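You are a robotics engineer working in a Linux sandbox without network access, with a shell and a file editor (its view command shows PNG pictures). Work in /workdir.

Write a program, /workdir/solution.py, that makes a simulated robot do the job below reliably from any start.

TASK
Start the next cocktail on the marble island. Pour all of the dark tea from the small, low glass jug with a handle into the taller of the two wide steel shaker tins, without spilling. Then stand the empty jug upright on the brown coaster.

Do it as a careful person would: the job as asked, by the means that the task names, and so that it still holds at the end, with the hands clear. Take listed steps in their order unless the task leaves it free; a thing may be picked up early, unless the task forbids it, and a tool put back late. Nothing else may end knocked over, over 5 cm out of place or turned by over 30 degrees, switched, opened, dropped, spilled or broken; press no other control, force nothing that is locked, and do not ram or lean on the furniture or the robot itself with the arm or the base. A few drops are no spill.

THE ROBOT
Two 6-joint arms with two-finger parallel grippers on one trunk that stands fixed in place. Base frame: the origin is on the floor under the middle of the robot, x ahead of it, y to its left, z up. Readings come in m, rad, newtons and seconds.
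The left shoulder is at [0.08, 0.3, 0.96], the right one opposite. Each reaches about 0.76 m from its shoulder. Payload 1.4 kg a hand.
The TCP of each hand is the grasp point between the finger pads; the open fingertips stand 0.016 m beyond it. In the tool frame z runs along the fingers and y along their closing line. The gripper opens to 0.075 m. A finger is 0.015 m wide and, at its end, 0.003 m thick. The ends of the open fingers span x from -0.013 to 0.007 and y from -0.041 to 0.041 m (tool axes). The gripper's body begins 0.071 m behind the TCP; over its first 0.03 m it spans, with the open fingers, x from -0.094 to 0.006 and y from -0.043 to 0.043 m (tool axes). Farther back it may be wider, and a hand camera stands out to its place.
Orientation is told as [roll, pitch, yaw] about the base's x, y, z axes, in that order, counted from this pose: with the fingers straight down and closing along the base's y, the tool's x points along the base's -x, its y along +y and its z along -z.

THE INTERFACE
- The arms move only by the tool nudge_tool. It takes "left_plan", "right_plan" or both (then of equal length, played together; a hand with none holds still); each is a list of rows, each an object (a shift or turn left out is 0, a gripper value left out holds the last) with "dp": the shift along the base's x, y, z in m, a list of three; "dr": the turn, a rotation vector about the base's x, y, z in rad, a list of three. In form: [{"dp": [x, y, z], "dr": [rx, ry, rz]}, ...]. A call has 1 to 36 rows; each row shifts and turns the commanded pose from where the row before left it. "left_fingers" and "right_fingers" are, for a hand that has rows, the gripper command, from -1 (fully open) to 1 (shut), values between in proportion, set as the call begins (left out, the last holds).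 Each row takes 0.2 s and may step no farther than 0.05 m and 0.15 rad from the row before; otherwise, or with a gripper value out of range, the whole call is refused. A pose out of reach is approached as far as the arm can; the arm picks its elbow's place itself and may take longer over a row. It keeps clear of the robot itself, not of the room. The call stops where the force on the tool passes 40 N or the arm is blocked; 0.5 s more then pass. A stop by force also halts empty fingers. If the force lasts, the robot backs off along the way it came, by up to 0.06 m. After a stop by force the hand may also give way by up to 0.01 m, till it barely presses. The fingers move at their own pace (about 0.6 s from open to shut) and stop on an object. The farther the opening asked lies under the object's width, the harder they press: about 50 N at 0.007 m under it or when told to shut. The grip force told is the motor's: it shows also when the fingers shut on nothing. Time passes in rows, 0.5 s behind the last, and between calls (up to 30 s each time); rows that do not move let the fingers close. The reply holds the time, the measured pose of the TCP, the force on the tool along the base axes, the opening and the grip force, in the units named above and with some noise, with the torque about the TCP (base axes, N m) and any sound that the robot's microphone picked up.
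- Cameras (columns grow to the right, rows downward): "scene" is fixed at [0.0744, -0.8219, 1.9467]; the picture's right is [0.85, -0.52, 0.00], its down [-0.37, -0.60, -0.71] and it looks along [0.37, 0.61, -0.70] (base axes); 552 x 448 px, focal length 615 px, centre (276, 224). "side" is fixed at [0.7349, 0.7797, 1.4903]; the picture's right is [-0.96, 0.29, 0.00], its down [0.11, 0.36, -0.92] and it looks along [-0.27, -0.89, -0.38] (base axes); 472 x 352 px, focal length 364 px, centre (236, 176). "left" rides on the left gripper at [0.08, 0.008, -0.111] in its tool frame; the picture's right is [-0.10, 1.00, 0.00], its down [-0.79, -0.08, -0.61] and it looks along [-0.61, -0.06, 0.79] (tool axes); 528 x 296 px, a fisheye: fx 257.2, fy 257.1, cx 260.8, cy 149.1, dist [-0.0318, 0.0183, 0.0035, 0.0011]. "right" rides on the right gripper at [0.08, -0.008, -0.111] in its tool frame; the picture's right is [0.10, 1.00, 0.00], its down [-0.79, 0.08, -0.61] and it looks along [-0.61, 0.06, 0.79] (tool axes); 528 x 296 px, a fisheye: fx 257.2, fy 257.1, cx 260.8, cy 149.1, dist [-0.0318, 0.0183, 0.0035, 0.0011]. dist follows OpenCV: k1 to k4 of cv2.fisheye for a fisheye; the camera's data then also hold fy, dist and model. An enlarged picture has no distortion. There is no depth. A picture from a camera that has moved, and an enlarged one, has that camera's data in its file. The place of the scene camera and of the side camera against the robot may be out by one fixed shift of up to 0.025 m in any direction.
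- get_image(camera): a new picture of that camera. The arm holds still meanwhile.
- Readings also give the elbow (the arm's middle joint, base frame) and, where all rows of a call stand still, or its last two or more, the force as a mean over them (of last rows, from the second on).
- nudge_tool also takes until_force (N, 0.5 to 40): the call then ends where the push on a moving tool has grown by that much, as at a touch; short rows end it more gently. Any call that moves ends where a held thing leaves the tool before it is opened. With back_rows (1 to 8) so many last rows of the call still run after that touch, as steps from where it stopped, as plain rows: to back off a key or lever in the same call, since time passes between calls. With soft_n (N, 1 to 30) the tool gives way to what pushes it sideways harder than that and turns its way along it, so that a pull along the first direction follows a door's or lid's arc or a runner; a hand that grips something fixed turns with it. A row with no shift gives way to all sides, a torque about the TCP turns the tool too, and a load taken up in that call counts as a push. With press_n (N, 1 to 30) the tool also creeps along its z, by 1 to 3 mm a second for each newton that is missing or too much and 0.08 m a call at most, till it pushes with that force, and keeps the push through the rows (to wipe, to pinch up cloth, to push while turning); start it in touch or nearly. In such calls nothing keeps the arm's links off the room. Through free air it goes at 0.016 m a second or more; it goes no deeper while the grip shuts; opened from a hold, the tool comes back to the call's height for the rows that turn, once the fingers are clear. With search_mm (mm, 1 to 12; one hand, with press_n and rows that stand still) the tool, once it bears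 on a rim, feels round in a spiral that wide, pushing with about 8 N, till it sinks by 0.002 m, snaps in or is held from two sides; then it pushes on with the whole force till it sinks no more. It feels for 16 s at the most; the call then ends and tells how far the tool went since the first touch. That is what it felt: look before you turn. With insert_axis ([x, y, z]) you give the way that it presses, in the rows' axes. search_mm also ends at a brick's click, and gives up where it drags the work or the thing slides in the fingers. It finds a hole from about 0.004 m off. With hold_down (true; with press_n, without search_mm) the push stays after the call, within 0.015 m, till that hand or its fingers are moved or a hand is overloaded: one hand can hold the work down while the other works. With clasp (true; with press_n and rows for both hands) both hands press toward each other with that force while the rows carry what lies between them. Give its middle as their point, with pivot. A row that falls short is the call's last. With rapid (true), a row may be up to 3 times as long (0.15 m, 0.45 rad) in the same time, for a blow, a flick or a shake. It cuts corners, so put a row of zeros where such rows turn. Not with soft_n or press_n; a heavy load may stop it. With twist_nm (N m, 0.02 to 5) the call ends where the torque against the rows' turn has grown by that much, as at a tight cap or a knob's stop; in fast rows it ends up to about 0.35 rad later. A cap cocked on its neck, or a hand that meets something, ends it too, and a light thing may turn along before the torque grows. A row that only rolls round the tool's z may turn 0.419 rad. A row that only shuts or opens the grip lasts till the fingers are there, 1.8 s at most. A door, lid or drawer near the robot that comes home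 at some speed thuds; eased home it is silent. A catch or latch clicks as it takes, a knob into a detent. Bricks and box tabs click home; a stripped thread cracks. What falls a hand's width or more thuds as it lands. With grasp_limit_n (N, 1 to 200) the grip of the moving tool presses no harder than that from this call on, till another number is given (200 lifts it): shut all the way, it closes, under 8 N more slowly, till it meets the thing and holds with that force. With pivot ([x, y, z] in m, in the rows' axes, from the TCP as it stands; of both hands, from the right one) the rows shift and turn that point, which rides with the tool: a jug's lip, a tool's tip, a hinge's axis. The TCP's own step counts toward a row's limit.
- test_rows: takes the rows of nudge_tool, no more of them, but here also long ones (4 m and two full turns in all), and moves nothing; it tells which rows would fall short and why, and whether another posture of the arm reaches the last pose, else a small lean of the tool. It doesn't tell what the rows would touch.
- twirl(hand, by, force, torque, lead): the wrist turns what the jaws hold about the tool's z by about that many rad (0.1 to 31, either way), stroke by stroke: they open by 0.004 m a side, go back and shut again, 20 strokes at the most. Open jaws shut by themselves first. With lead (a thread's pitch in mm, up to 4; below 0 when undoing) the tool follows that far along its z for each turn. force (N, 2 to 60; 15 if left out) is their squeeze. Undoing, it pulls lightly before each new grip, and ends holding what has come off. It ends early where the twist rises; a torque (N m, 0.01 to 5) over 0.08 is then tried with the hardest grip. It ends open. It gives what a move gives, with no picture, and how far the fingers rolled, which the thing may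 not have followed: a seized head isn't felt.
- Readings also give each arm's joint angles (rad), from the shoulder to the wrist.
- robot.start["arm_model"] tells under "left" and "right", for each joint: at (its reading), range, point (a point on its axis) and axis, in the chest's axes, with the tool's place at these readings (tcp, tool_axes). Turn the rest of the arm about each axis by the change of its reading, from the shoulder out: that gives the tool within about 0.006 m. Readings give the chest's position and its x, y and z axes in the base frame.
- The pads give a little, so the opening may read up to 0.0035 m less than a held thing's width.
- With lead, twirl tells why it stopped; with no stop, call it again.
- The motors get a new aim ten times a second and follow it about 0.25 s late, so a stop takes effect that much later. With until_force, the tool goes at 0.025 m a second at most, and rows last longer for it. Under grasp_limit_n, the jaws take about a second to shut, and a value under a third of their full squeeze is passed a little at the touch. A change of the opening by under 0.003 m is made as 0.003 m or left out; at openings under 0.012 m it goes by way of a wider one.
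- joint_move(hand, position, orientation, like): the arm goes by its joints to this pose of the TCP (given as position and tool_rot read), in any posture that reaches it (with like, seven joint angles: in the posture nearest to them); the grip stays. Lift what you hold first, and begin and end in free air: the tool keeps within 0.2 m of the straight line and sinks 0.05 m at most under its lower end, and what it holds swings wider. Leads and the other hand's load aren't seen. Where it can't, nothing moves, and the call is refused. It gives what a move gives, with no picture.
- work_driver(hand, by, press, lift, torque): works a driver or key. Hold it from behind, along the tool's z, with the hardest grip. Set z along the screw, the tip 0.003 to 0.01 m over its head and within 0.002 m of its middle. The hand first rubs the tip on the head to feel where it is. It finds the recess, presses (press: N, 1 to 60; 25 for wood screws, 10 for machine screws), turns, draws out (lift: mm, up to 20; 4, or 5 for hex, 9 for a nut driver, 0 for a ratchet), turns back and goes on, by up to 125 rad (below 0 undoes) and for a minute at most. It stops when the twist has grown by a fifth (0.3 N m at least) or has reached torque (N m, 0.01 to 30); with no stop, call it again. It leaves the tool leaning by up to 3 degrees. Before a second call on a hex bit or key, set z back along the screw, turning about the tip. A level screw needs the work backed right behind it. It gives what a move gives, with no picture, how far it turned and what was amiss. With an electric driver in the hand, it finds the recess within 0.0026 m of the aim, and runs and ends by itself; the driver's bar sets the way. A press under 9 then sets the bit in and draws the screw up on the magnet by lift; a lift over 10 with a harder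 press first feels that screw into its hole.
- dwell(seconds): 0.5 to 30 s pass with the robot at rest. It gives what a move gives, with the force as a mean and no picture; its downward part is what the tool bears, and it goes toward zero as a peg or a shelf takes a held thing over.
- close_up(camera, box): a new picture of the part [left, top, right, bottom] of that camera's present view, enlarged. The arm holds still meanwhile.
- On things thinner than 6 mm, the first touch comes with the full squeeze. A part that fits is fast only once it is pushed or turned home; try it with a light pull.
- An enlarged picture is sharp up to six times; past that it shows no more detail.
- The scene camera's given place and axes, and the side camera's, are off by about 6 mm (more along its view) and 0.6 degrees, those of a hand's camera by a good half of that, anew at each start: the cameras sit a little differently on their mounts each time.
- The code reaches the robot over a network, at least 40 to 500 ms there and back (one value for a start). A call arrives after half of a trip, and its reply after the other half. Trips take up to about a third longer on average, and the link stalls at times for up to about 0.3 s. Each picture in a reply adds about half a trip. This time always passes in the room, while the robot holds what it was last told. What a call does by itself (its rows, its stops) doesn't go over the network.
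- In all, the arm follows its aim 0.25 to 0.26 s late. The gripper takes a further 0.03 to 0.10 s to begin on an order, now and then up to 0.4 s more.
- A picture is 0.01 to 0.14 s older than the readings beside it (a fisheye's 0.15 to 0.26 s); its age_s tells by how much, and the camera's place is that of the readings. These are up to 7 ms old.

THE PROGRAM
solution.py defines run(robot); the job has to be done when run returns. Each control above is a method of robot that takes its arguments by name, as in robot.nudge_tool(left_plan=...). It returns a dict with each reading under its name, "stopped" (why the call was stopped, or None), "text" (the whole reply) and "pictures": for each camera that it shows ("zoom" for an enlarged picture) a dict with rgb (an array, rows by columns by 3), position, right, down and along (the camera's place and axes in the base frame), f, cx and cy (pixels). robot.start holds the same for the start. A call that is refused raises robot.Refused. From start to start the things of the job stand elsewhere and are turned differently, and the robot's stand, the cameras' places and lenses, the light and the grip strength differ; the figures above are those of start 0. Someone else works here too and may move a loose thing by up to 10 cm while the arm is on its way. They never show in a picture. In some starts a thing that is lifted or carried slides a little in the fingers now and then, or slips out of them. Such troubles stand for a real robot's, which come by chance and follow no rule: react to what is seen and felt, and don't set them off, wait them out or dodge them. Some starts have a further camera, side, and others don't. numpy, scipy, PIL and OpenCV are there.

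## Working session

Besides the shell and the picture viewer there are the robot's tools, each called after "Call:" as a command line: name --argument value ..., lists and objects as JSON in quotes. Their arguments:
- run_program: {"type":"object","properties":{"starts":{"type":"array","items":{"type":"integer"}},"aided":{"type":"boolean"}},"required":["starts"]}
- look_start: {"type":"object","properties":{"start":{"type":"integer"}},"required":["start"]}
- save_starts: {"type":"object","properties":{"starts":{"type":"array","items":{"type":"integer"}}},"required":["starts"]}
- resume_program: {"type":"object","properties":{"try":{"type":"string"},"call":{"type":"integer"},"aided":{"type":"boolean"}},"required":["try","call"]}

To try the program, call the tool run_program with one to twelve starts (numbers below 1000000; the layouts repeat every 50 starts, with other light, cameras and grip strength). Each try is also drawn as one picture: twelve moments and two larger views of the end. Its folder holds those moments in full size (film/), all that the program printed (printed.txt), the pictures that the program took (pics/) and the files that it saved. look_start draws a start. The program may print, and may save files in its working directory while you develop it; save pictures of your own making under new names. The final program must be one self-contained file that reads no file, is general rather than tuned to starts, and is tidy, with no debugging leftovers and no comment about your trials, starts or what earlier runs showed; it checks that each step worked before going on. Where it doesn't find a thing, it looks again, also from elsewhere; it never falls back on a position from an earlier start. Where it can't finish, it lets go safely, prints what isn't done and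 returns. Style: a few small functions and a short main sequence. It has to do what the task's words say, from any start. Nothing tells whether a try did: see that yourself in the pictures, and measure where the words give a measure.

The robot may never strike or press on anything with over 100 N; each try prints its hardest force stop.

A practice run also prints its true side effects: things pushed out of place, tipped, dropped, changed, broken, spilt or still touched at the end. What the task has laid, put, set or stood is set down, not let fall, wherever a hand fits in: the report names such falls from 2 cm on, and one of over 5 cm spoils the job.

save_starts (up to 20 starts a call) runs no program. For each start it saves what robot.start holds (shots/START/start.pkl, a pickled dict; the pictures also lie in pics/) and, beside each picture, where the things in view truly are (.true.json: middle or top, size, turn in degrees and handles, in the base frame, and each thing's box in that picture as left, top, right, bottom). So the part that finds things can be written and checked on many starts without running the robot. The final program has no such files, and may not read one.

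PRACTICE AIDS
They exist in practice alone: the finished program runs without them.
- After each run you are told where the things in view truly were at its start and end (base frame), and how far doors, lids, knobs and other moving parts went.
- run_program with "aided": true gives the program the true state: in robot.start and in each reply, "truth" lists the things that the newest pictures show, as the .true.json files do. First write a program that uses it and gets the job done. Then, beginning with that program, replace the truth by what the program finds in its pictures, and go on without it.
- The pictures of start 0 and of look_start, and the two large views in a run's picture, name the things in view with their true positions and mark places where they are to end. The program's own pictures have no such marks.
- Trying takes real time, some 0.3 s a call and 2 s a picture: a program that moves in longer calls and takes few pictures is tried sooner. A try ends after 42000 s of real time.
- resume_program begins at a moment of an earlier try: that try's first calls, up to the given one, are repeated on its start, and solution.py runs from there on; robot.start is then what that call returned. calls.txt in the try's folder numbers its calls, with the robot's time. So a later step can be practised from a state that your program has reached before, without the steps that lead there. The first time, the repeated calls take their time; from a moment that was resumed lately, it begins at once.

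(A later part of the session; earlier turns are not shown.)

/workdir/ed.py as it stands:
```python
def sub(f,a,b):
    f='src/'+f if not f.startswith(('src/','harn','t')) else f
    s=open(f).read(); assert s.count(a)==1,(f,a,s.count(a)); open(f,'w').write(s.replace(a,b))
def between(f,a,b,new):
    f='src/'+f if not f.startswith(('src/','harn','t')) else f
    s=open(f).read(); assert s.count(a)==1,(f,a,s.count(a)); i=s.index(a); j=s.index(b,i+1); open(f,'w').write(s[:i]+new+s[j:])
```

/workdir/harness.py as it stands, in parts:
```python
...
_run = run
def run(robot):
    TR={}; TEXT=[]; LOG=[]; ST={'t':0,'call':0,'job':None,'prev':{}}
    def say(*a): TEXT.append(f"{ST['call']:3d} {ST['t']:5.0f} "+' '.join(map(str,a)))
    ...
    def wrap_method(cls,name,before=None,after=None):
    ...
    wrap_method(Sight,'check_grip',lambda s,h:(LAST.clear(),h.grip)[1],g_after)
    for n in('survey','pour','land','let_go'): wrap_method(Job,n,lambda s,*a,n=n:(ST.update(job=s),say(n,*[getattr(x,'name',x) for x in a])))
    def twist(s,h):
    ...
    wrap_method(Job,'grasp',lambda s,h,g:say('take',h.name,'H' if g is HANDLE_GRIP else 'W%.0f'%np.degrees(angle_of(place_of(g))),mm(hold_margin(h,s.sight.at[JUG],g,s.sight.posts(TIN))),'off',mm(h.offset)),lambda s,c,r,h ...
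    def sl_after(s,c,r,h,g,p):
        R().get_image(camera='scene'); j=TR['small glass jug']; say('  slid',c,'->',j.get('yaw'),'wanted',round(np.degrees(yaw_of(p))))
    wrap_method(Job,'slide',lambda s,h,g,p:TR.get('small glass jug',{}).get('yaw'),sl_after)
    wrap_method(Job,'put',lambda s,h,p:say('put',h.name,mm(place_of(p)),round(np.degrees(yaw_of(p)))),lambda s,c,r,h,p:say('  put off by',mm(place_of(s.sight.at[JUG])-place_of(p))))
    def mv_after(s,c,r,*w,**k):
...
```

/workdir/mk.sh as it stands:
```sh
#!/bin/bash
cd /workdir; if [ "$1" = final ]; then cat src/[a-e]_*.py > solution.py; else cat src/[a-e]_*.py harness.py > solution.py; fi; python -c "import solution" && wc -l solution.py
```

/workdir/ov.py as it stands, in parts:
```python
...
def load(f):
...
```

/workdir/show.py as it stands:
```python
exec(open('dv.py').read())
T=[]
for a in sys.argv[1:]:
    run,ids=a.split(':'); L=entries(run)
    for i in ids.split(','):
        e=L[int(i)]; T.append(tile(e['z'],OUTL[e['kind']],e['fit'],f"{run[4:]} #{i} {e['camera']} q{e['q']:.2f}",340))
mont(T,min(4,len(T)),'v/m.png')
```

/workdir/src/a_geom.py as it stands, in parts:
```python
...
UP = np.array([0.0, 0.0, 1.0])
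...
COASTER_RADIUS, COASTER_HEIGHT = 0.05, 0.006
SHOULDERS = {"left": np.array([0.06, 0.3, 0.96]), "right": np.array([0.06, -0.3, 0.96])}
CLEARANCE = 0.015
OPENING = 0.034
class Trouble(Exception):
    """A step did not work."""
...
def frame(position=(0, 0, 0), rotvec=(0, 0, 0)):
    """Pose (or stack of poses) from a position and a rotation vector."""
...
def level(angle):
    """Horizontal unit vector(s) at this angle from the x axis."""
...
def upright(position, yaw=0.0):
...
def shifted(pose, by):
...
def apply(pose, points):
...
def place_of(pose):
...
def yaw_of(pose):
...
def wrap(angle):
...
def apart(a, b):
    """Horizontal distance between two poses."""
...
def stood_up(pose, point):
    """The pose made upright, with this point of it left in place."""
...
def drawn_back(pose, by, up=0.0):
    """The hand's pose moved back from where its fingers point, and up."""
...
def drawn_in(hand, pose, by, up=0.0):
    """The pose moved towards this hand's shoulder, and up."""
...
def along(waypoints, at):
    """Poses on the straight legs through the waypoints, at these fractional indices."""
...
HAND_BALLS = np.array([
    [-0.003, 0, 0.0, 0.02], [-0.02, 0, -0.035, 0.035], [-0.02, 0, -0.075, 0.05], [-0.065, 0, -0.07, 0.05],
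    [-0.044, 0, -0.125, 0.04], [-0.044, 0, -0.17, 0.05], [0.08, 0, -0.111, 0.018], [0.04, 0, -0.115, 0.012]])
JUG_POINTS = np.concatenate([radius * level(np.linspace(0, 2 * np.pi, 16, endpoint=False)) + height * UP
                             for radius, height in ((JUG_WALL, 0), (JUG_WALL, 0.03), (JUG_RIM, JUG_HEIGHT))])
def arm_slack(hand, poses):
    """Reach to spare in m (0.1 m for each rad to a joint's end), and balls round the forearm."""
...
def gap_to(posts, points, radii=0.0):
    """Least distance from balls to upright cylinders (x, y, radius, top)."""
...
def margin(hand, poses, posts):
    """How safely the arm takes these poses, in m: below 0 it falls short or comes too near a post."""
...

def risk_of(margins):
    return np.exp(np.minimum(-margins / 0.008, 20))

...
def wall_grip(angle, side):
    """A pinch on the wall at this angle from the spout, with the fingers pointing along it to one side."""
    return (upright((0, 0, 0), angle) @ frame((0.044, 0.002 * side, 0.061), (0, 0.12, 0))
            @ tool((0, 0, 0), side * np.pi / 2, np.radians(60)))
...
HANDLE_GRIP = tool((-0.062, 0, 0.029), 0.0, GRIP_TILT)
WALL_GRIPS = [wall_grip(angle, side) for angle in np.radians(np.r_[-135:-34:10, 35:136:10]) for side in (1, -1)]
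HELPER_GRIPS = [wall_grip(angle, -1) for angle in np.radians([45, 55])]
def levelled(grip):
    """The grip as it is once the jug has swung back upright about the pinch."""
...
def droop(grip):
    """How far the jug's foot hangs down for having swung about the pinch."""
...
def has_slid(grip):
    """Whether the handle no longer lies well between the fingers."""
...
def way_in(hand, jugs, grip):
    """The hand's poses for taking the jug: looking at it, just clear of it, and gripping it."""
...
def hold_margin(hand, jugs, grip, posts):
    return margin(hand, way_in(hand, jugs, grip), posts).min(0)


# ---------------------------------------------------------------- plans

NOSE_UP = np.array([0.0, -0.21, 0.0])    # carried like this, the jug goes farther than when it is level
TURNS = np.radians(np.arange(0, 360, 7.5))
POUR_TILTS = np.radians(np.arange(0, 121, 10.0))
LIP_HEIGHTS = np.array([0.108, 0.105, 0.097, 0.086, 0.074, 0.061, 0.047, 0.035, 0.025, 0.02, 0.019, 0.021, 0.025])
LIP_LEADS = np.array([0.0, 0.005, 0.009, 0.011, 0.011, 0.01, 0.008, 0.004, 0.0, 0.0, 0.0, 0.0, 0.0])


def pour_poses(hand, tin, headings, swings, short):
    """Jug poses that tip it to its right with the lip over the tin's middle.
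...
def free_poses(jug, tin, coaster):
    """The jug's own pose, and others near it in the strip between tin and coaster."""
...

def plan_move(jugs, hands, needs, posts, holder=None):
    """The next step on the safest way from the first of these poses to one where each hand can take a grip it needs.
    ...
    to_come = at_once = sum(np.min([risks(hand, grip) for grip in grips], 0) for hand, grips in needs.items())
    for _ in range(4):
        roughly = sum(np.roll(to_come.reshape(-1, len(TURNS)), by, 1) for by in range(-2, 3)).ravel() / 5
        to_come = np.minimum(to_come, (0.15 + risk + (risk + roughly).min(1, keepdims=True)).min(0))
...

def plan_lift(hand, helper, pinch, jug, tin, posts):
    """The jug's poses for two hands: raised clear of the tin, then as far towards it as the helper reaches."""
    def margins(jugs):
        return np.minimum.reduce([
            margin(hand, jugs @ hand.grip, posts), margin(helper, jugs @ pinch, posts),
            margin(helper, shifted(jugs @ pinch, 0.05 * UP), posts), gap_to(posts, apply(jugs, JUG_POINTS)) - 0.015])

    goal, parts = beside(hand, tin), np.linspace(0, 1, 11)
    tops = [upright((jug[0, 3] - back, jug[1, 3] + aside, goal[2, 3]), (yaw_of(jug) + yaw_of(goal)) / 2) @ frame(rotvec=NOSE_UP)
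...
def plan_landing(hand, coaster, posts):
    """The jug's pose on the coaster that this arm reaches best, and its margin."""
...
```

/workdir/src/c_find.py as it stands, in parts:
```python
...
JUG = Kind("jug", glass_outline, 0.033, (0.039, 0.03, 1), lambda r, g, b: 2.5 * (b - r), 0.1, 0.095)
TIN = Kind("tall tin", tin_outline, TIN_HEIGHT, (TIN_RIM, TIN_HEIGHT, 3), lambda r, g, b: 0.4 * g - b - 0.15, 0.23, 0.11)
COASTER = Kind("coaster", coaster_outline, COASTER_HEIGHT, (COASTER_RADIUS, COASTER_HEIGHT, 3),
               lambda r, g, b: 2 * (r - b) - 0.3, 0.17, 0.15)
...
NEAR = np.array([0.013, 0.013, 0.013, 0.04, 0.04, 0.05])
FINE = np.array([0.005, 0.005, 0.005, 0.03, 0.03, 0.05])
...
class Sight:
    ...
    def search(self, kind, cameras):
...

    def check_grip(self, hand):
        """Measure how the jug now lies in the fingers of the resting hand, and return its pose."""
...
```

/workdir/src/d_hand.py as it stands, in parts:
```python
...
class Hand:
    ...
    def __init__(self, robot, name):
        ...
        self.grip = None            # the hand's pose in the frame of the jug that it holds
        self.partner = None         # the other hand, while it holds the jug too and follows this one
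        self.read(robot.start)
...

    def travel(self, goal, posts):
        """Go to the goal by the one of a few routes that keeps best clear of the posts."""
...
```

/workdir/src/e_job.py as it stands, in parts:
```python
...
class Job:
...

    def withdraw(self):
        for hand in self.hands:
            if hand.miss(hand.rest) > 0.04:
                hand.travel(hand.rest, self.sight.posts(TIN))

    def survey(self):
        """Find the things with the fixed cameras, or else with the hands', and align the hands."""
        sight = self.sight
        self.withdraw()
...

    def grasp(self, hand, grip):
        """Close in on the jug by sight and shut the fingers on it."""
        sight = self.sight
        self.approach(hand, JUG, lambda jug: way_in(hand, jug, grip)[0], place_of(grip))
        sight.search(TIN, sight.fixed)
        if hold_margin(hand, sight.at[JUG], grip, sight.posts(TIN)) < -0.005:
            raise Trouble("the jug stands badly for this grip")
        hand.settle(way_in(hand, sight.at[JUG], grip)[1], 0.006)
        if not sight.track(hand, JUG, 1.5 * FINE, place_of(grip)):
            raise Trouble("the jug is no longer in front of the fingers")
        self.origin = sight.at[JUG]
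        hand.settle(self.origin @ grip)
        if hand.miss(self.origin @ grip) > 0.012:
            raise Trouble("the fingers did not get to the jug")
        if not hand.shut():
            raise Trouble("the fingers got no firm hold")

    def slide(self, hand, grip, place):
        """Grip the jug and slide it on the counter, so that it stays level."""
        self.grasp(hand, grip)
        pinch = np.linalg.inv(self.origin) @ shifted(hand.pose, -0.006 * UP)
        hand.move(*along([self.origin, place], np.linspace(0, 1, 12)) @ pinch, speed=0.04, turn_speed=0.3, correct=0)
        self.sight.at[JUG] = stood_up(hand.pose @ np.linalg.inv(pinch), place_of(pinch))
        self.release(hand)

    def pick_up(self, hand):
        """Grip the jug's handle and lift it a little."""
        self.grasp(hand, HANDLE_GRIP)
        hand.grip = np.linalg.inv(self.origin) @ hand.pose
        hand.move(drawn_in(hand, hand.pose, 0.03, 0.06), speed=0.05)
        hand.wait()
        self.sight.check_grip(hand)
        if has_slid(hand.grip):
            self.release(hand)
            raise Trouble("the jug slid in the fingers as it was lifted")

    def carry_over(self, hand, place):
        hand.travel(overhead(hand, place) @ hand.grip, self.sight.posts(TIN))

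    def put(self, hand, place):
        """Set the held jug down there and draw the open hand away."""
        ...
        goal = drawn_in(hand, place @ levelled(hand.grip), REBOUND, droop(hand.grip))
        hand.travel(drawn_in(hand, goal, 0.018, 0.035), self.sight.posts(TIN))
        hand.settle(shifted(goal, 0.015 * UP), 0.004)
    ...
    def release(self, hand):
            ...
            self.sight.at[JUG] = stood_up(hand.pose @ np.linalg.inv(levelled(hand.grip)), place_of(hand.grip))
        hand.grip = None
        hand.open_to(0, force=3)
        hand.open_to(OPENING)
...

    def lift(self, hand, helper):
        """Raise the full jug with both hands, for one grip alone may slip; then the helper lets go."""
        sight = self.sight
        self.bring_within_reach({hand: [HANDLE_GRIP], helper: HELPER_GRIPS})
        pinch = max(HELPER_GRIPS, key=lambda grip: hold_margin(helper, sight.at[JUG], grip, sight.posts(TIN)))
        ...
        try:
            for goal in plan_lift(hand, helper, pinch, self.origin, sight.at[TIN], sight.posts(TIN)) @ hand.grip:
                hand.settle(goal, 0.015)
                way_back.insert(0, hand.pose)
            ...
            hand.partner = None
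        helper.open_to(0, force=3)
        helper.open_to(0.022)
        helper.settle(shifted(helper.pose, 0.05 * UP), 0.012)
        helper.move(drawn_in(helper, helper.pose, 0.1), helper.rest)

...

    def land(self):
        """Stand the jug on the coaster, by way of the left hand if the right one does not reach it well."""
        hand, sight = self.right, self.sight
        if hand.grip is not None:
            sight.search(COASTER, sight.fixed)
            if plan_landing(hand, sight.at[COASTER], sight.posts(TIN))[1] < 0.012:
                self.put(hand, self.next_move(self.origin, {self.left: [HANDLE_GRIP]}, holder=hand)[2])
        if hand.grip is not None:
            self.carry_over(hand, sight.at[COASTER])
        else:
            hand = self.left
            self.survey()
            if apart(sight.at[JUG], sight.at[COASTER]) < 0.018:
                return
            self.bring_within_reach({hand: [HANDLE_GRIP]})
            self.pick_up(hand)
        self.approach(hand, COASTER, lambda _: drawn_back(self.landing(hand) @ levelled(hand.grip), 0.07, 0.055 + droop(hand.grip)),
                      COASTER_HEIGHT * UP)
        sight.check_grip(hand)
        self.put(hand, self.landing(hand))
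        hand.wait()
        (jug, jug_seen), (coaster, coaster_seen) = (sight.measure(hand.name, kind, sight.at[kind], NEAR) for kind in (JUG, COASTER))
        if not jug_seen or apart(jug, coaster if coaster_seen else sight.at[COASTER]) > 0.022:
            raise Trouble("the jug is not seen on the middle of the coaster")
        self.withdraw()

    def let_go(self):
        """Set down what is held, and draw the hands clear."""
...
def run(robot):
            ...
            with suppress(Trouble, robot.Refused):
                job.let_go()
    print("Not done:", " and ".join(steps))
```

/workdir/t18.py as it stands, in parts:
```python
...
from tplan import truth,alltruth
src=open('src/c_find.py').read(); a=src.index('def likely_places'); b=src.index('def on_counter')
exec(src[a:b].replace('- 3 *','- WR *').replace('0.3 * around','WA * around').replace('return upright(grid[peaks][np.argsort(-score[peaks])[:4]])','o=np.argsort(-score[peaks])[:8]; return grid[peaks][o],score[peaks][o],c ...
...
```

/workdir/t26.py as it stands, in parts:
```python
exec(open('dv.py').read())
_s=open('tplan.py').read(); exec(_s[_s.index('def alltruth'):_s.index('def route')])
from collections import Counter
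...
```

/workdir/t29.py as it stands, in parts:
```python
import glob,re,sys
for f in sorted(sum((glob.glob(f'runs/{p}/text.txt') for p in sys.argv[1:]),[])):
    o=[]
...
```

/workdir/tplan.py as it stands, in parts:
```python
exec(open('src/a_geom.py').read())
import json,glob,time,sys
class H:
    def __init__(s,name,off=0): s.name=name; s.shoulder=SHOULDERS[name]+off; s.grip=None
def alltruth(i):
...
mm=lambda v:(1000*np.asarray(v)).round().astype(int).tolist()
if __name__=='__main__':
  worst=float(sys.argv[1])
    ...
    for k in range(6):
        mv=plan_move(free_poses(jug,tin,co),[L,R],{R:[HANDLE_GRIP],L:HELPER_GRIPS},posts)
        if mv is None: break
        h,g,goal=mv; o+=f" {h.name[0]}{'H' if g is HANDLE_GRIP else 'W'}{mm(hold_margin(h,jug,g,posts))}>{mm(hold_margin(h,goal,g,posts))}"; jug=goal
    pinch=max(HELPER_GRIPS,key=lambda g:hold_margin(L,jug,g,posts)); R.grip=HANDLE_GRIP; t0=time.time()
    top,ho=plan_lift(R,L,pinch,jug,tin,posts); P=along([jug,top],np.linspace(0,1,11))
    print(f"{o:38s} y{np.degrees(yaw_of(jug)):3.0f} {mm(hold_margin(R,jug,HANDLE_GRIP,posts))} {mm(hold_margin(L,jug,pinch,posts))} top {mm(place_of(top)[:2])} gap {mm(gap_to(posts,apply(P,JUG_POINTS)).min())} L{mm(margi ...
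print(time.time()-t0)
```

```bash
cd /workdir && python brief.py '037_start27' | cut -c1-2600; python brief.py '037_start26' | cut -c1-1800
```

```text
== 037_start27
take left W32 43 off [9,-1,-3] | miss [-5,-5,4] 6 50 | slid 90.0 -> 37.0 wanted 24 | take left W52 90 off [-4,1,-3] | #15 left jug s8 q0.21  g[2,-1,2] t[5,4,2] y6 | miss [1,0,-1] 7 50 | take right H 23 off [1,-16,-15] | miss [3,0,-8] 7 50 | two 133 | PATH 133 z 56 | STOP right stopped in row 16 (left hand): the held thing left the tool; [] [0.68,0.4,0.0,1.44,0.48,1.64, | two 300 | two 314 | two 356 | g11t.14 | STOP left  ['row 5: the arm is stretched; short by 0.005 m and 0.0 rad)'] [0.8,0.5,0.0,0.33,1.0,2.28,0.0 | STOP left  ['row 2: the arm is stretched; short by 0.006 m and 0.0 rad)'] [0.8,0.52,0.0,0.3,1.01,2.28,0. | STOP left  ['row 2: the arm is stretched; short by 0.007 m and 0.0 rad)'] [0.8,0.52,0.0,0.3,1.01,2.28,0. | lifted [0.469,0.009,1.163] 15 | g10(#22 q0.13 [-8,0,-4] [-1.0,10.0,-0.0])t.16 | s20[3,6,-11] | g6t.10 | s28[6,4,-18] | g5(#27 q0.15 [-8,-1,-6] [-2.0,5.0,1.0])t.18 | s67[15,1,-3] | g6t.08 | s88[9,6,7] | g6t-.01 | s119[8,2,18] | g5(#33 q0.13 [-9,-1,-4] [-2.0,5.0,1.0])t-.04 | land | PRINT Trouble while standing the jug on the coaster: the right hand does not reach the coaster. | let_go | down [-8,-8,-5,-2,0] | put off by [1,0,-11] | land | take right H 42 off [6,-15,-26] | miss [2,-1,-2] 6 50 | slid 37.0 -> 13.0 wanted 14 | take left H 82 off [-1,2,-3] | miss [2,-2,2] 6 50 | g2t-.03 | PATH 195 z 72 | STOP left stopped in row 9 (left hand): the held thing left the tool;  [] [0.41,-0.06,0.0,1.96,0.36,1.92,| PRINT Trouble while standing the jug on the coaster: the jug slipped out of the fingers. | let_go | land | #53 scene jug s20 q0.05 REJECT g[19,-11,9] t[114,-91,9] y-36 | #54 scene jug s20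 q0.09 REJECT g[62,-52,2] t[276,-77,2] y-98 | #55 scene jug s50 q0.18  g[-91,83,-8] t[4,3,-8] y-3 | #56 scene coaster s20 q0.23  g[-11,-8,-48] t[-13,-9,-48] yNone | take left H 79 off [-1,-3,-3] | miss [3,-2,3] 6 50 | g-1(#63 q0.18 [4,0,25] [2.0,-1.0,1.0])t-.01 | down [-7,-7,-6,-2,0] | PRINT Trouble while standing the jug on the coaster: the jug slid in the fingers as it was lifted. | let_go | land | #65 scene jug s20 q0.07 REJECT g[22,9,16] t[262,10,931] y-125 | #66 scene jug s50 q0.08 REJECT g[-119,49,15] t[121,49,930] y105 | #67 side jug s20 q0.06 REJECT g[6,24,11] t[246,24,926] y-41 | #68 side jug s50 q0.09 REJECT g[5,96,8] t[245,96,923] y0 | #69 scene coaster s20 q0.31  g[20,49,-12] t[0,8,-12] yNone | #70 left jug s25 q0.06 REJECT g[13,-13,17] t[253,-12,932] y-22 | #71 left jug s50 q0.06 REJECT g[9,-12,20] t[250,-12,935] y-15 | #72 right jug s25 q0.09 REJECT g[16,18,-24] t[256,19,891] y-51 | #73 right jug s50 q0.08 REJECT g[-20,-40,1] t[220,-40,91
== 037_start26
#6 right jug s25 q0.16  g[0,9,37] t[-1,18,38] y3 | take left W52 32 off [-8,11,7] | #9 left jug s8 q0.21  g[-2,1,5] t[-4,10,5] y5 | miss [-2,-4,2] 8 53 | take right H 32 off [7,-5,-22] | STOP right  ['row 2: the arm would meet the other arm; short by 0.003 m and 0.0 rad)'] [0.75,0.73,0.0,1.05,| STOP right  ['row 2: the arm would meet the other arm; short by 0.006 m and 0.0 rad)'] [0.74,0.73,0.0,1.05,| STOP right  ['row 2: the arm would meet the other arm; short by 0.005 m and 0.0 rad)'] [0.74,0.73,0.0,1.05,| STOP right  ['row 2: the arm would meet the other arm; short by 0.006 m and 0.0 rad)'] [0.74,0.73,0.0,1.05,| PRINT Trouble while pouring the tea into the tall tin: the fingers did not get to the jug. | let_go | STOP left  ['row 1: the arm would meet the other arm; short by 0.003 m and 0.0 rad)'] [0.31,0.79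,0.0,1.08, | MOVED coaster [0.533,0.152,0.918] -> [0.525,0.161,0.918] 92.0 91.0 | PRINT moved: coaster | #14 scene jug s20 q0.27  g[-37,55,18] t[0,20,18] y-0 | take left W32 62 off [-7,12,2] | miss [-3,-5,3] 7 53 | slid 82.0 -> 38.0 wanted 29 | take left W52 100 off [-11,7,2] | miss [-1,-3,2] 7 53 | take right H 28 off [-7,0,-10] | miss [3,1,-7] 7 54 | two 261 | two 273 | two 317 | g12t.15 | lifted [0.47,-0.024,1.167] 18 | g15t.21 | #32 scene tall tin s20 q0.19  g[-32,2,0] t[-38,11,0] yNone | s16[0,5,-9] | g14t.17 | s24[11,8,-22] | g8t.07 | #38 right tall tin s8 q0.27  g[-8,-1,2] t[-13,8,2] yNone | s65[16,2,-12] | g9t.10 | s87[9,4,4] | g14t.01 | s119[12,6,14] | g15t.01 | land | g9t.01 | down [-9,-10,-5,-1,0] | put off by [-2,-1,-16] | #48 right coaster s13 q0.18  g[-13,-8,4] t[-18,4,4] yNone | PRINT Trouble while standing the jug on the coaster: the jug is not seen on the middle of the coaster. | let_go | land | final [-8,1,6]
```

```bash
cd /workdir && python - <<'EOF'
import pickle
L=pickle.load(open('runs/037_start27/log.pkl','rb'))
for i in range(46,66):
    t=L[i]['truth']['small glass jug']; print(i,L[i]['call'],L[i]['camera'],L[i]['kind'],t['centre'],t['yaw'],t['tilt'])
EOF
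python show.py 037_start27:55,60,62,63; ls runs/037_start27/film
```

```text
46 173 scene jug [0.582, 0.072, 0.948] 13.0 0
47 175 scene coaster [0.582, 0.072, 0.948] 13.0 0
48 178 left jug [0.582, 0.072, 0.948] 13.0 0
49 180 scene tall tin [0.582, 0.072, 0.948] 13.0 0
50 183 left jug [0.582, 0.072, 0.948] 13.0 0
51 190 left held [0.556, 0.091, 0.985] 13.0 5
52 197 scene tall tin [0.49, 0.156, 0.948] 3.0 0
53 199 scene jug [0.49, 0.156, 0.948] 3.0 0
54 200 scene jug [0.49, 0.156, 0.948] 3.0 0
55 201 scene jug [0.49, 0.156, 0.948] 3.0 0
56 203 scene coaster [0.49, 0.156, 0.948] 3.0 0
57 205 scene tall tin [0.49, 0.156, 0.948] 3.0 0
58 207 scene jug [0.49, 0.156, 0.948] 3.0 0
59 209 scene coaster [0.49, 0.156, 0.948] 3.0 0
60 212 left jug [0.49, 0.156, 0.948] 3.0 0
61 214 scene tall tin [0.49, 0.156, 0.948] 3.0 0
62 217 left jug [0.49, 0.156, 0.948] 3.0 0
63 225 left held [0.456, 0.171, 0.968] 3.0 3
64 236 scene tall tin [0.228, 0.17, 0.033] -50.0 0
65 238 scene jug [0.228, 0.17, 0.033] -50.0 0
00_0s.png
01_164s.png
02_346s.png
03_469s.png
04_561s.png
05_667s.png
06_799s.png
07_824s.png
08_876s.png
09_902s.png
10_925s.png
11_958s.png
```

View /workdir/v/m.png

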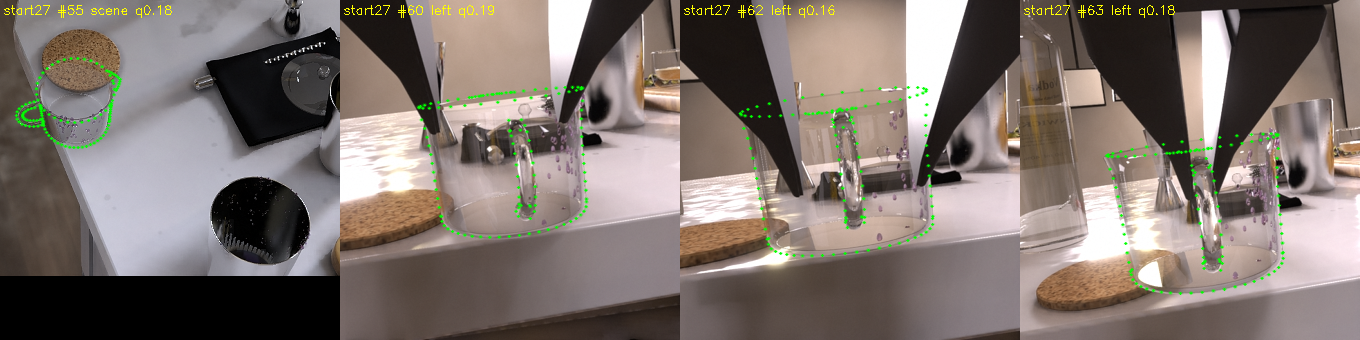

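```bash
cd /workdir && grep -h "STOP" runs/037_start26/text.txt | cut -c1-220 | head -5; grep -l "test_rows" *.py | head; cat > t30.py <<'EOF'
exec(open('tplan.py').read().split("if __name__")[0])
import re,pickle
def balls(hand,pose):
    _,f=arm_slack(hand,pose); return np.vstack([apply(pose,HAND_BALLS[:,:3]),f]),np.r_[HAND_BALLS[:,3],[0.04]*3]
for f in sorted(glob.glob('runs/03[467]*/text.txt')):
    L=pickle.load(open(f.replace('text.txt','log.pkl'),'rb')); off={}; o=[]; lines=[l[10:].strip() for l in open(f)]; cur=None;G={};J={}
    for k,t in enumerate(lines):
        m=re.match(r'take (\w+) (\S+) \S+ off (.*)',t)
        if m: cur=m[1]; off[cur]=np.array(eval(m[3]))/1000; G[cur]=m[2]; first=True
        m=re.match(r'#(\d+) (left|right) jug s(\d+) q\S+  -guess (\[.*?\])',t)
        if m and m[2]==cur:
            e=L[int(m[1])]; off[cur]=off[cur]-np.array(eval(m[4]))/1000; J[cur]=upright(place_of(e['guess']),yaw_of(e['fit']))
            if cur=='right' and m[3]=='8' and G['right']=='H' and G.get('left','H')!='H' and 'left' in J:
                a={'42':45,'52':55,'43':45,'53':55}.get(G['left'][1:]); 
                if a is None: continue
                pl=shifted(J['left']@wall_grip(np.radians(a),-1),-off['left']); pr=shifted(J['right']@HANDLE_GRIP,-off['right'])
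                (A,ra),(B,rb)=balls(H('left'),pl),balls(H('right'),pr); D=np.linalg.norm(A[:,None]-B,axis=2)-ra[:,None]-rb
                i,j=np.unravel_index(D.argmin(),D.shape); blocked=any('other arm' in x for x in lines[k:k+4])
                o.append(f"y{np.degrees(yaw_of(J['left'])):.0f}/{np.degrees(yaw_of(J['right'])):.0f} W{a} {mm(D.min())}({i},{j}) fore{mm(D[8:].min())}{' BLOCK' if blocked else ''}")
                G['left']='H'
    print(f.split('/')[1][:3],f.split('/')[1][9:],' | '.join(o[:4]))
EOF
python t30.py
```

```text
 44    71   STOP right  ['row 2: the arm would meet the other arm; short by 0.003 m and 0.0 rad)'] [0.75, 0.73, 0.0, 1.05, 0.58, 2.12, 0.5]
 47    74   STOP right  ['row 2: the arm would meet the other arm; short by 0.006 m and 0.0 rad)'] [0.74, 0.73, 0.0, 1.05, 0.58, 2.12, 0.5]
 48    75   STOP right  ['row 2: the arm would meet the other arm; short by 0.005 m and 0.0 rad)'] [0.74, 0.73, 0.0, 1.05, 0.58, 2.12, 0.5]
 49    76   STOP right  ['row 2: the arm would meet the other arm; short by 0.006 m and 0.0 rad)'] [0.74, 0.73, 0.0, 1.05, 0.58, 2.12, 0.5]
 52    81   STOP left  ['row 1: the arm would meet the other arm; short by 0.003 m and 0.0 rad)'] [0.31, 0.79, 0.0, 1.08, 0.24, 1.31, -0.0]
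034 0 
034 11 y51/54 W55 -19(2,3) fore106
034 38 
034 4 y13/13 W55 0(2,3) fore67 | y32/32 W55 -2(2,3) fore86
034 7 
036 13 y15/28 W55 11(2,3) fore123
036 14 y38/38 W45 -8(2,3) fore121
036 15 y-2/9 W55 -7(2,3) fore97
036 16 y28/31 W55 -1(2,3) fore100
036 17 y6/5 W55 1(2,3) fore88 | y12/17 W55 6(2,3) fore110
036 2 y32/35 W55 -20(2,3) fore104
036 3 y43/42 W45 7(3,3) fore98
036 5 y44/38 W45 -7(2,3) fore115 | y36/33 W45 -2(2,3) fore114
037 18 y31/41 W55 7(2,3) fore133
037 19 y7/8 W55 -8(2,3) fore73
037 20 
037 21 y43/58 W45 20(2,3) fore151
037 22 y46/55 W45 27(2,3) fore120
037 23 
037 24 y12/13 W55 -16(2,3) fore75
037 25 y29/28 W55 -4(2,3) fore101
037 26 y4/1 W55 -11(2,3) fore43 BLOCK | y42/40 W55 -6(2,3) fore84
037 27 y43/40 W55 -20(2,3) fore82
```

```bash
cd /workdir && rm -rf src_v3 && cp -r src src_v3 && python - <<'EOF'
from ed import *
# ---- geometry
sub('a_geom.py','frame((0.044, 0.002 * side, 0.061), (0, 0.12, 0))','frame((0.044, 0, 0.061), (0, 0.12, 0))')
sub('a_geom.py','''def risk_of(margins):''','''def room_between(hand, poses, helper, helper_poses):
    """The margin between this hand and the helper's forearm, by the readings that the robot goes by."""
    forearm = arm_slack(helper, helper_poses)[1] - helper.offset
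    balls = apply(poses, HAND_BALLS[:, :3]) - hand.offset
    return (np.linalg.norm(forearm[..., None, :] - balls[..., None, :, :], axis=-1) - HAND_BALLS[:, 3]).min((-1, -2)) - 0.09


def risk_of(margins):''')
sub('a_geom.py','''    return margin(hand, way_in(hand, jugs, grip), posts).min(0)
''','''    return margin(hand, way_in(hand, jugs, grip), posts).min(0)


def hold_risk(hand, jugs, grip, posts):
    return risk_of(hold_margin(hand, jugs, grip, posts))


def lift_risks(hand, helper, jugs, posts):
    """The risk of taking the jug with both hands, for each of the helper's grips."""
    return hold_risk(hand, jugs, HANDLE_GRIP, posts) + np.array([
        hold_risk(helper, jugs, pinch, posts) + risk_of(room_between(hand, jugs @ HANDLE_GRIP, helper, jugs @ pinch))
        for pinch in HELPER_GRIPS])
''')
between('a_geom.py','def plan_move(','    for _ in range(4):\n        roughly','''def plan_move(jugs, at_once, hands, posts, holder=None):
    """The next step on the safest way from the first of these poses to one with a low risk of being taken at once.

    Gives a hand (the holder, if one has the handle now), its grip and the pose to move the jug to,
    or None if the jug is best taken as it stands.
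    """
    holds = list(product(hands, [HANDLE_GRIP] + WALL_GRIPS))
    risk = np.array([hold_risk(hand, jugs, grip, posts) + 0.05 * (grip is not HANDLE_GRIP) for hand, grip in holds])
    to_come = at_once
''')
sub('a_geom.py','''def plan_lift(hand, helper, pinch, jug, tin, posts):
    """The jug's poses for two hands: raised clear of the tin, then as far towards it as the helper reaches."""
    def margins(jugs):
        return np.minimum.reduce([
            margin(hand, jugs @ hand.grip, posts), margin(helper, jugs @ pinch, posts),
            margin(helper, shifted(jugs @ pinch, 0.05 * UP), posts), gap_to(posts, apply(jugs, JUG_POINTS)) - 0.015])
''','''def plan_lift(hand, helper, pinch, jug, tin, posts):
    """The jug's poses for two hands: raised clear of the tin, then as far towards it as the helper reaches."""
    def margins(jugs):
        held, pinched = jugs @ hand.grip, jugs @ pinch
        return np.minimum.reduce([
            margin(hand, held, posts), margin(helper, pinched, posts), margin(helper, shifted(pinched, 0.055 * UP), posts),
            room_between(hand, held, helper, pinched), gap_to(posts, apply(jugs, JUG_POINTS)) - CLEARANCE])
''')
sub('tplan.py','s.shoulder=SHOULDERS[name]+off;','s.shoulder=SHOULDERS[name]+off; s.offset=off+np.zeros(3);')
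sub('tplan.py',"mv=plan_move(free_poses(jug,tin,co),[L,R],{R:[HANDLE_GRIP],L:HELPER_GRIPS},posts)","J=free_poses(jug,tin,co); mv=plan_move(J,lift_risks(R,L,J,posts).min(0),[L,R],posts)")
sub('tplan.py',"pinch=max(HELPER_GRIPS,key=lambda g:hold_margin(L,jug,g,posts));","pinch=HELPER_GRIPS[np.argmin(lift_risks(R,L,jug,posts))];")
sub('tplan.py',"""top {mm(place_of(top)[:2])}""","""room {mm(room_between(R,jug@HANDLE_GRIP,L,jug@pinch))} top {mm(place_of(top)[:2])}""")
sub('t30.py',"fore{mm(D[8:].min())}","fore{mm(D[8:].min())}/{mm(room_between(H('right'),pr,H('left'),pl))}")
EOF
export OMP_NUM_THREADS=1; python t30.py | grep -o "fore[0-9/-]*[ BLOCK]*" | tr '\n' ' '; (python tplan.py 0 > /tmp/p0.txt &  python tplan.py 1 > /tmp/p1.txt; wait); cut -c1-125 /tmp/p0.txt
```

```text
fore107/57 fore68/18  fore86/36 fore124/74 fore122/72 fore98/48 fore101/51 fore88/38  fore111/61 fore105/55 fore100/50 fore115/65  fore115/65 fore135/85 fore74/24 fore152/102 fore122/72 fore76/26 fore102/52 fore43/-7 BLOCK  fore85/35 fore83/33  0 y  21                               y 21 55 18 room 44 top [497,57] gap 78 L30 two 301 left 187
 1 y  59                               y 59 12 52 room 76 top [429,18] gap 164 L35 two 312 left 181
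 2 y 163 rW63>38 rW40>41               y 35 83 50 room 70 top [449,43] gap 98 L39 two 329 left 196
 3 y  43                               y 43 31 99 room 73 top [411,-11] gap 97 L32 two 302 left 94
 4 y  94 lW45>101                      y 34 56 97 room 63 top [467,58] gap 69 L35 two 276 left 57
 5 y  90 lW29>48                       y 52 68 97 room 73 top [441,29] gap 140 L32 two 298 left 90
 6 y -18 lH104>33                      y 20 52 62 room 47 top [475,55] gap 97 L31 two 294 left 128
 7 y -90 lW39>45                       y  0 43 70 room 26 top [425,-12] gap 166 L30 two 302 left 117
 8 y  90 lW69>48                       y 52 56 87 room 75 top [403,-1] gap 106 L30 two 294 left 45
 9 y  87 lW52>105                      y 27 57 98 room 58 top [437,19] gap 76 L37 two 296 left 43
10 y -37 lH102>44                      y 16 101 91 room 51 top [414,-4] gap 99 L39 two 296 left 134
11 y -47 lH71>59                       y 13 107 86 room 46 top [422,-14] gap 113 L33 two 295 left 127
12 y  90 rW52>63                       y 37 86 96 room 72 top [402,-11] gap 124 L39 two 302 left 156
13 y -79 lW27>42                       y  3 49 83 room 28 top [421,-29] gap 118 L28 two 300 left 79
14 y -20 rH58>85                       y 33 85 54 room 66 top [473,68] gap 149 L34 two 321 left 192
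15 y  -4                               y -4 49 50 room 32 top [411,-14] gap 40 L36 two 307 left 66
16 y  27                               y 27 85 47 room 49 top [480,37] gap 150 L32 two 290 left 210
17 y -48 lH55>39                       y 12 113 74 room 49 top [421,-22] gap 128 L30 two 279 left 149
18 y  90 lW51>41                       y 45 54 103 room 72 top [409,-6] gap 127 L34 two 305 left 89
19 y -19 lH109>46                      y 18 75 99 room 53 top [440,14] gap 71 L34 two 287 left 89
20 y 178 lW46>43                       y 73 28 66 room 76 top [418,52] gap 163 L36 two 340 left 72
21 y 126 lW92>45                       y 51 70 85 room 75 top [400,1] gap 129 L35 two 291 left 72
22 y  90 rW15>24                       y 52 33 41 room 75 top [483,94] gap 92 L37 two 327 left 184
23 y 115 lW50>24                       y 55 43 64 room 75 top [476,62] gap 124 L31 two 283 left 175
24 y -79 lW46>34 lH100>31              y 18 74 67 room 49 top [460,32] gap 88 L31 two 293 left 124
25 y  90 rW15>25 rW31>31               y 30 62 32 room 51 top [502,94] gap 129 L36 two 329 left 193
26 y  -1                               y -1 33 19 room 27 top [474,78] gap 69 L30 two 324 left 86
27 y  90 lW38>68                       y 23 56 83 room 50 top [458,41] gap 88 L35 two 307 left 65
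28 y   4                               y  4 59 87 room 30 top [436,17] gap 51 L37 two 292 left 38
29 y -17 rH43>61                       y 20 61 52 room 61 top [442,21] gap 73 L36 two 310 left 151
30 y 176 lW29>46 lW57>90               y 48 76 92 room 71 top [458,58] gap 133 L37 two 282 left 92
31 y  49                               y 49 86 91 room 75 top [420,3] gap 142 L34 two 302 left 158
32 y -79 lH18>48                       y 26 56 98 room 56 top [453,42] gap 58 L37 two 292 left 63
33 y -46 lH82>35                       y 14 74 54 room 45 top [463,44] gap 90 L32 two 282 left 165
34 y   1                               y  1 71 22 room 33 top [463,61] gap 176 L26 two 300 left 243
35 y   3                               y  3 56 72 room 29 top [429,3] gap 123 L34 two 306 left 90
36 y 178 lW52>30                       y 80 19 51 room 72 top [430,51] gap 186 L30 two 310 left 130
37 y  90 lW79>48                       y 45 68 86 room 73 top [370,-31] gap 122 L33 two 302 left 63
38 y-171 lW47>47 lW42>53               y 46 82 93 room 74 top [405,-8] gap 137 L36 two 300 left 151
39 y  90 lW17>92                       y 30 53 102 room 61 top [444,14] gap 76 L32 two 299 left 75
0.04774117469787598
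```

```bash
cd /workdir && python - <<'EOF'
from ed import *
sub('a_geom.py','.min((-1, -2)) - 0.09\n','.min((-1, -2)) - 0.095\n')
# ---- hand
sub('d_hand.py','''        self.partner = None ''','''        self.at_jug = False         # whether the fingers stand astride the jug's wall or handle
        self.partner = None ''')
sub('d_hand.py','''    def travel(self, goal, posts):''','''    def let_go(self, gap=OPENING, back=0.015):
        """Open the fingers gently and raise them clear of the jug; an arm that is stretched draws in as well."""
        self.grip = None
        if self.squeeze > 10:
            self.open_to(0, force=3)
        self.open_to(gap)
        goal = drawn_back(self.pose, back, 0.048)
        for _ in range(6):
            if not self.move(goal, speed=0.05):
                goal = drawn_in(self, goal, 0.012)
            elif goal[2, 3] - self.pose[2, 3] < 0.014:
                self.at_jug = False
                return
        raise Trouble(f"the {self.name} hand did not get clear of the jug")

    def travel(self, goal, posts):''')
# ---- sight
sub('c_find.py','''    def check_grip(self, hand):''','''    def follow(self, hand, pinch):
        """Where the jug stands that this hand is sliding by this pinch: as it sees it, or else as if it had kept its place in the fingers."""
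        hand.wait()
        guess = stood_up(hand.pose @ np.linalg.inv(pinch), place_of(pinch))
        pose, quality = self.measure(hand.name, JUG, guess, NEAR)
        jug = stood_up(pose, place_of(pinch)) if quality else guess
        self.at[JUG] = upright([*jug[:2, 3], self.at[JUG][2, 3]], yaw_of(jug))
        return self.at[JUG]

    def check_grip(self, hand):''')
# ---- job
between('e_job.py','    def withdraw(self):','    def survey(self):','''    def withdraw(self):
        for hand in (self.right, self.left):
            if hand.at_jug:
                self.release(hand)
            if hand.miss(hand.rest) > 0.04:
                hand.travel(hand.rest, self.sight.posts(TIN))

''')
between('e_job.py','    def grasp(self, hand, grip):','    def carry_over(','''    def grasp(self, hand, grip):
        """Close in on the jug by sight and shut the fingers on it."""
        def checked_way():
            if hold_margin(hand, sight.at[JUG], grip, sight.posts(TIN)) < -0.005:
                raise Trouble("the jug stands badly for this grip")
            return way_in(hand, sight.at[JUG], grip)

        sight = self.sight
        self.approach(hand, JUG, lambda jug: way_in(hand, jug, grip)[0], place_of(grip))
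        sight.search(TIN, sight.fixed)
        hand.settle(checked_way()[1], 0.006)
        if not sight.track(hand, JUG, 1.5 * FINE, place_of(grip)):
            raise Trouble("the jug is no longer in front of the fingers")
        self.origin, goal, hand.at_jug = sight.at[JUG], checked_way()[2], True
        hand.settle(goal)
        if hand.miss(goal) > 0.012:
            raise Trouble("the fingers did not get to the jug")
        if not hand.shut():
            raise Trouble("the fingers got no firm hold")

    def slide(self, hand, place):
        """Slide the gripped jug on the counter, so that it stays level. It twists in the fingers: look, and make that up."""
        pinch = np.linalg.inv(self.origin) @ hand.pose
        for _ in range(3):
            jug = self.sight.follow(hand, pinch)
            if apart(jug, place) < 0.02 and abs(wrap(yaw_of(place) - yaw_of(jug))) < 0.12:
                return
            pinch = np.linalg.inv(jug) @ hand.pose
            poses = shifted(along([jug, place], np.linspace(0, 1, 12)) @ pinch, -0.006 * UP)
            margins = margin(hand, shifted(poses, 0.03 * UP), self.sight.posts(TIN))
            hand.move(*poses[np.cumprod(margins >= min(margins[0], 0)) > 0], speed=0.04, turn_speed=0.3, correct=0)

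    def pick_up(self, hand):
        """Grip the jug's handle and lift it just clear of the counter, where a slip does no harm."""
        self.grasp(hand, HANDLE_GRIP)
        hand.grip = np.linalg.inv(self.origin) @ hand.pose
        hand.settle(shifted(hand.pose, 0.03 * UP), 0.008)
        hand.wait()
        self.sight.check_grip(hand)
        if has_slid(hand.grip):
            self.release(hand)
            raise Trouble("the jug slid in the fingers as it was lifted")

''')
between('e_job.py','        hand.grip = None\n        hand.open_to(0, force=3)','    def lift(','''        hand.let_go()
        hand.move(drawn_in(hand, drawn_back(hand.pose, 0.055, 0.012), 0.015), speed=0.08)

    def next_move(self, jug, risk, holder=None):
        jugs, posts = free_poses(jug, self.sight.at[TIN], self.sight.at[COASTER]), self.sight.posts(TIN)
        return plan_move(jugs, risk(jugs, posts), self.hands, posts, holder)

    def bring_within_reach(self, risk):
        """Turn and shift the jug on the counter till the risk of taking it is low."""
        for _ in range(6):
            self.survey()
            move = self.next_move(self.sight.at[JUG], risk)
            if move is None:
                return
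            hand, grip, place = move
            self.grasp(hand, grip)
            self.slide(hand, place)
        raise Trouble("the jug's handle could not be brought within reach")

''')
between('e_job.py','        self.bring_within_reach({hand: [HANDLE_GRIP], helper','        try:\n            for goal in plan_lift','''        self.bring_within_reach(lambda jugs, posts: lift_risks(hand, helper, jugs, posts).min(0))
        self.grasp(helper, HELPER_GRIPS[np.argmin(lift_risks(hand, helper, sight.at[JUG], sight.posts(TIN)))])
        self.slide(helper, self.origin)
        self.grasp(hand, HANDLE_GRIP)
        hand.grip, pinch = np.linalg.inv(self.origin) @ [hand.pose, helper.pose]
        hand.partner, way_back = helper, [hand.pose]
''')
sub('e_job.py','''        helper.open_to(0, force=3)
        helper.open_to(0.022)
        helper.settle(shifted(helper.pose, 0.05 * UP), 0.012)
''','''        helper.let_go(gap=0.022, back=0.0)
''')
between('e_job.py','    def land(self):','        sight.check_grip(hand)\n        self.put(hand, self.landing(hand))','''    def land(self):
        """Stand the jug on the coaster, by way of the left hand if the right one does not reach it well."""
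        def left_risk(jugs, posts):
            return hold_risk(self.left, jugs, HANDLE_GRIP, posts)

        def viewpoint(_):
            pose = shifted(self.landing(hand) @ levelled(hand.grip), droop(hand.grip) * UP)
            return drawn_back(pose, 0.07, 0.055) if hand is self.right else shifted(pose, (0, -0.11, 0.025))

        hand, sight = self.right, self.sight
        if hand.grip is not None:
            sight.search(COASTER, sight.fixed)
            if plan_landing(hand, sight.at[COASTER], sight.posts(TIN))[1] < 0.012:
                self.put(hand, self.next_move(self.origin, left_risk, holder=hand)[2])
        if hand.grip is not None:
            self.carry_over(hand, sight.at[COASTER])
        else:
            hand = self.left
            self.survey()
            if apart(sight.at[JUG], sight.at[COASTER]) < 0.018:
                return
            self.bring_within_reach(left_risk)
            self.pick_up(hand)
        self.approach(hand, COASTER, viewpoint, COASTER_HEIGHT * UP)
''')
between('e_job.py','    def let_go(self):','def run(robot):','''    def recover(self):
        """Set down what is held, and draw the hands clear."""
        for hand in self.hands:
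            if hand.grip is not None:
                with suppress(Trouble):
                    self.put(hand, self.origin)
        self.withdraw()


''')
sub('e_job.py','job.let_go()','job.recover()')
sub('e_job.py','''        hand.travel(drawn_in(hand, goal, 0.018, 0.035), self.sight.posts(TIN))''','''        hand.travel(drawn_in(hand, goal, 0.015, 0.03), self.sight.posts(TIN))''')
sub('harness.py',"('survey','pour','land','let_go')","('survey','pour','land','recover')")
between('harness.py',"    def sl_after(","    wrap_method(Job,'put'","""    def sl_after(s,c,r,h,p):
        j=TR['small glass jug']; say('  slid',c,'->',j.get('yaw'),'wanted',round(np.degrees(yaw_of(p))),ST.pop('fol',[]))
    wrap_method(Job,'slide',lambda s,h,p:TR.get('small glass jug',{}).get('yaw'),sl_after)
    wrap_method(Sight,'follow',None,lambda s,c,r,h,p:ST.setdefault('fol',[]).append((round(np.degrees(yaw_of(r))),round(TR['small glass jug']['yaw']))))
""")
EOF
./mk.sh; sed -n '/def put/,/def lift/p' src/e_job.py
```

```text
1194 solution.py
    def put(self, hand, place):
        """Set the held jug down there and draw the open hand away."""
        if hand.pose[2, 3] > COUNTER_Z + TIN_HEIGHT:
            self.carry_over(hand, place)
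        goal = drawn_in(hand, place @ levelled(hand.grip), REBOUND, droop(hand.grip))
        hand.travel(drawn_in(hand, goal, 0.015, 0.03), self.sight.posts(TIN))
        hand.settle(shifted(goal, 0.015 * UP), 0.004)
        self.release(hand)

    def release(self, hand):
        if hand.grip is not None:
            hand.touch_down()
            self.sight.at[JUG] = stood_up(hand.pose @ np.linalg.inv(levelled(hand.grip)), place_of(hand.grip))
        hand.let_go()
        hand.move(drawn_in(hand, drawn_back(hand.pose, 0.055, 0.012), 0.015), speed=0.08)

    def next_move(self, jug, risk, holder=None):
        jugs, posts = free_poses(jug, self.sight.at[TIN], self.sight.at[COASTER]), self.sight.posts(TIN)
        return plan_move(jugs, risk(jugs, posts), self.hands, posts, holder)

    def bring_within_reach(self, risk):
        """Turn and shift the jug on the counter till the risk of taking it is low."""
        for _ in range(6):
            self.survey()
            move = self.next_move(self.sight.at[JUG], risk)
            if move is None:
                return
            hand, grip, place = move
            self.grasp(hand, grip)
            self.slide(hand, place)
        raise Trouble("the jug's handle could not be brought within reach")

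    def lift(self, hand, helper):
```

```bash
cd /workdir && python - <<'EOF'
from ed import *
between('e_job.py','    def withdraw(self):','    def survey(self):','''    def withdraw(self):
        """Set down what is held, and draw the hands clear."""
        for hand in (self.right, self.left):
            if hand.grip is not None:
                self.put(hand, self.origin)
            elif hand.at_jug:
                self.release(hand)
            if hand.miss(hand.rest) > 0.04:
                hand.travel(hand.rest, self.sight.posts(TIN))

''')
between('e_job.py','\n    def recover(self):','def run(robot):','\n\n')
sub('e_job.py','job.recover()','job.withdraw()')
sub('harness.py',"('survey','pour','land','recover')","('survey','pour','land')")
EOF
./mk.sh; tail -32 src/e_job.py
```

```text
1189 solution.py
            self.carry_over(hand, sight.at[COASTER])
        else:
            hand = self.left
            self.survey()
            if apart(sight.at[JUG], sight.at[COASTER]) < 0.018:
                return
            self.bring_within_reach(left_risk)
            self.pick_up(hand)
        self.approach(hand, COASTER, viewpoint, COASTER_HEIGHT * UP)
        sight.check_grip(hand)
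        self.put(hand, self.landing(hand))
        hand.wait()
        (jug, jug_seen), (coaster, coaster_seen) = (sight.measure(hand.name, kind, sight.at[kind], NEAR) for kind in (JUG, COASTER))
        if not jug_seen or apart(jug, coaster if coaster_seen else sight.at[COASTER]) > 0.022:
            raise Trouble("the jug is not seen on the middle of the coaster")
        self.withdraw()


def run(robot):
    job = Job(robot)
    steps = {"pouring the tea into the tall tin": job.pour, "standing the jug on the coaster": job.land}
    for _ in range(10):
        try:
            for name, step in list(steps.items()):
                step()
                del steps[name]
            return
        except (Trouble, robot.Refused) as trouble:
            print(f"Trouble while {name}: {trouble}.")
            with suppress(Trouble, robot.Refused):
                job.withdraw()
    print("Not done:", " and ".join(steps))
```

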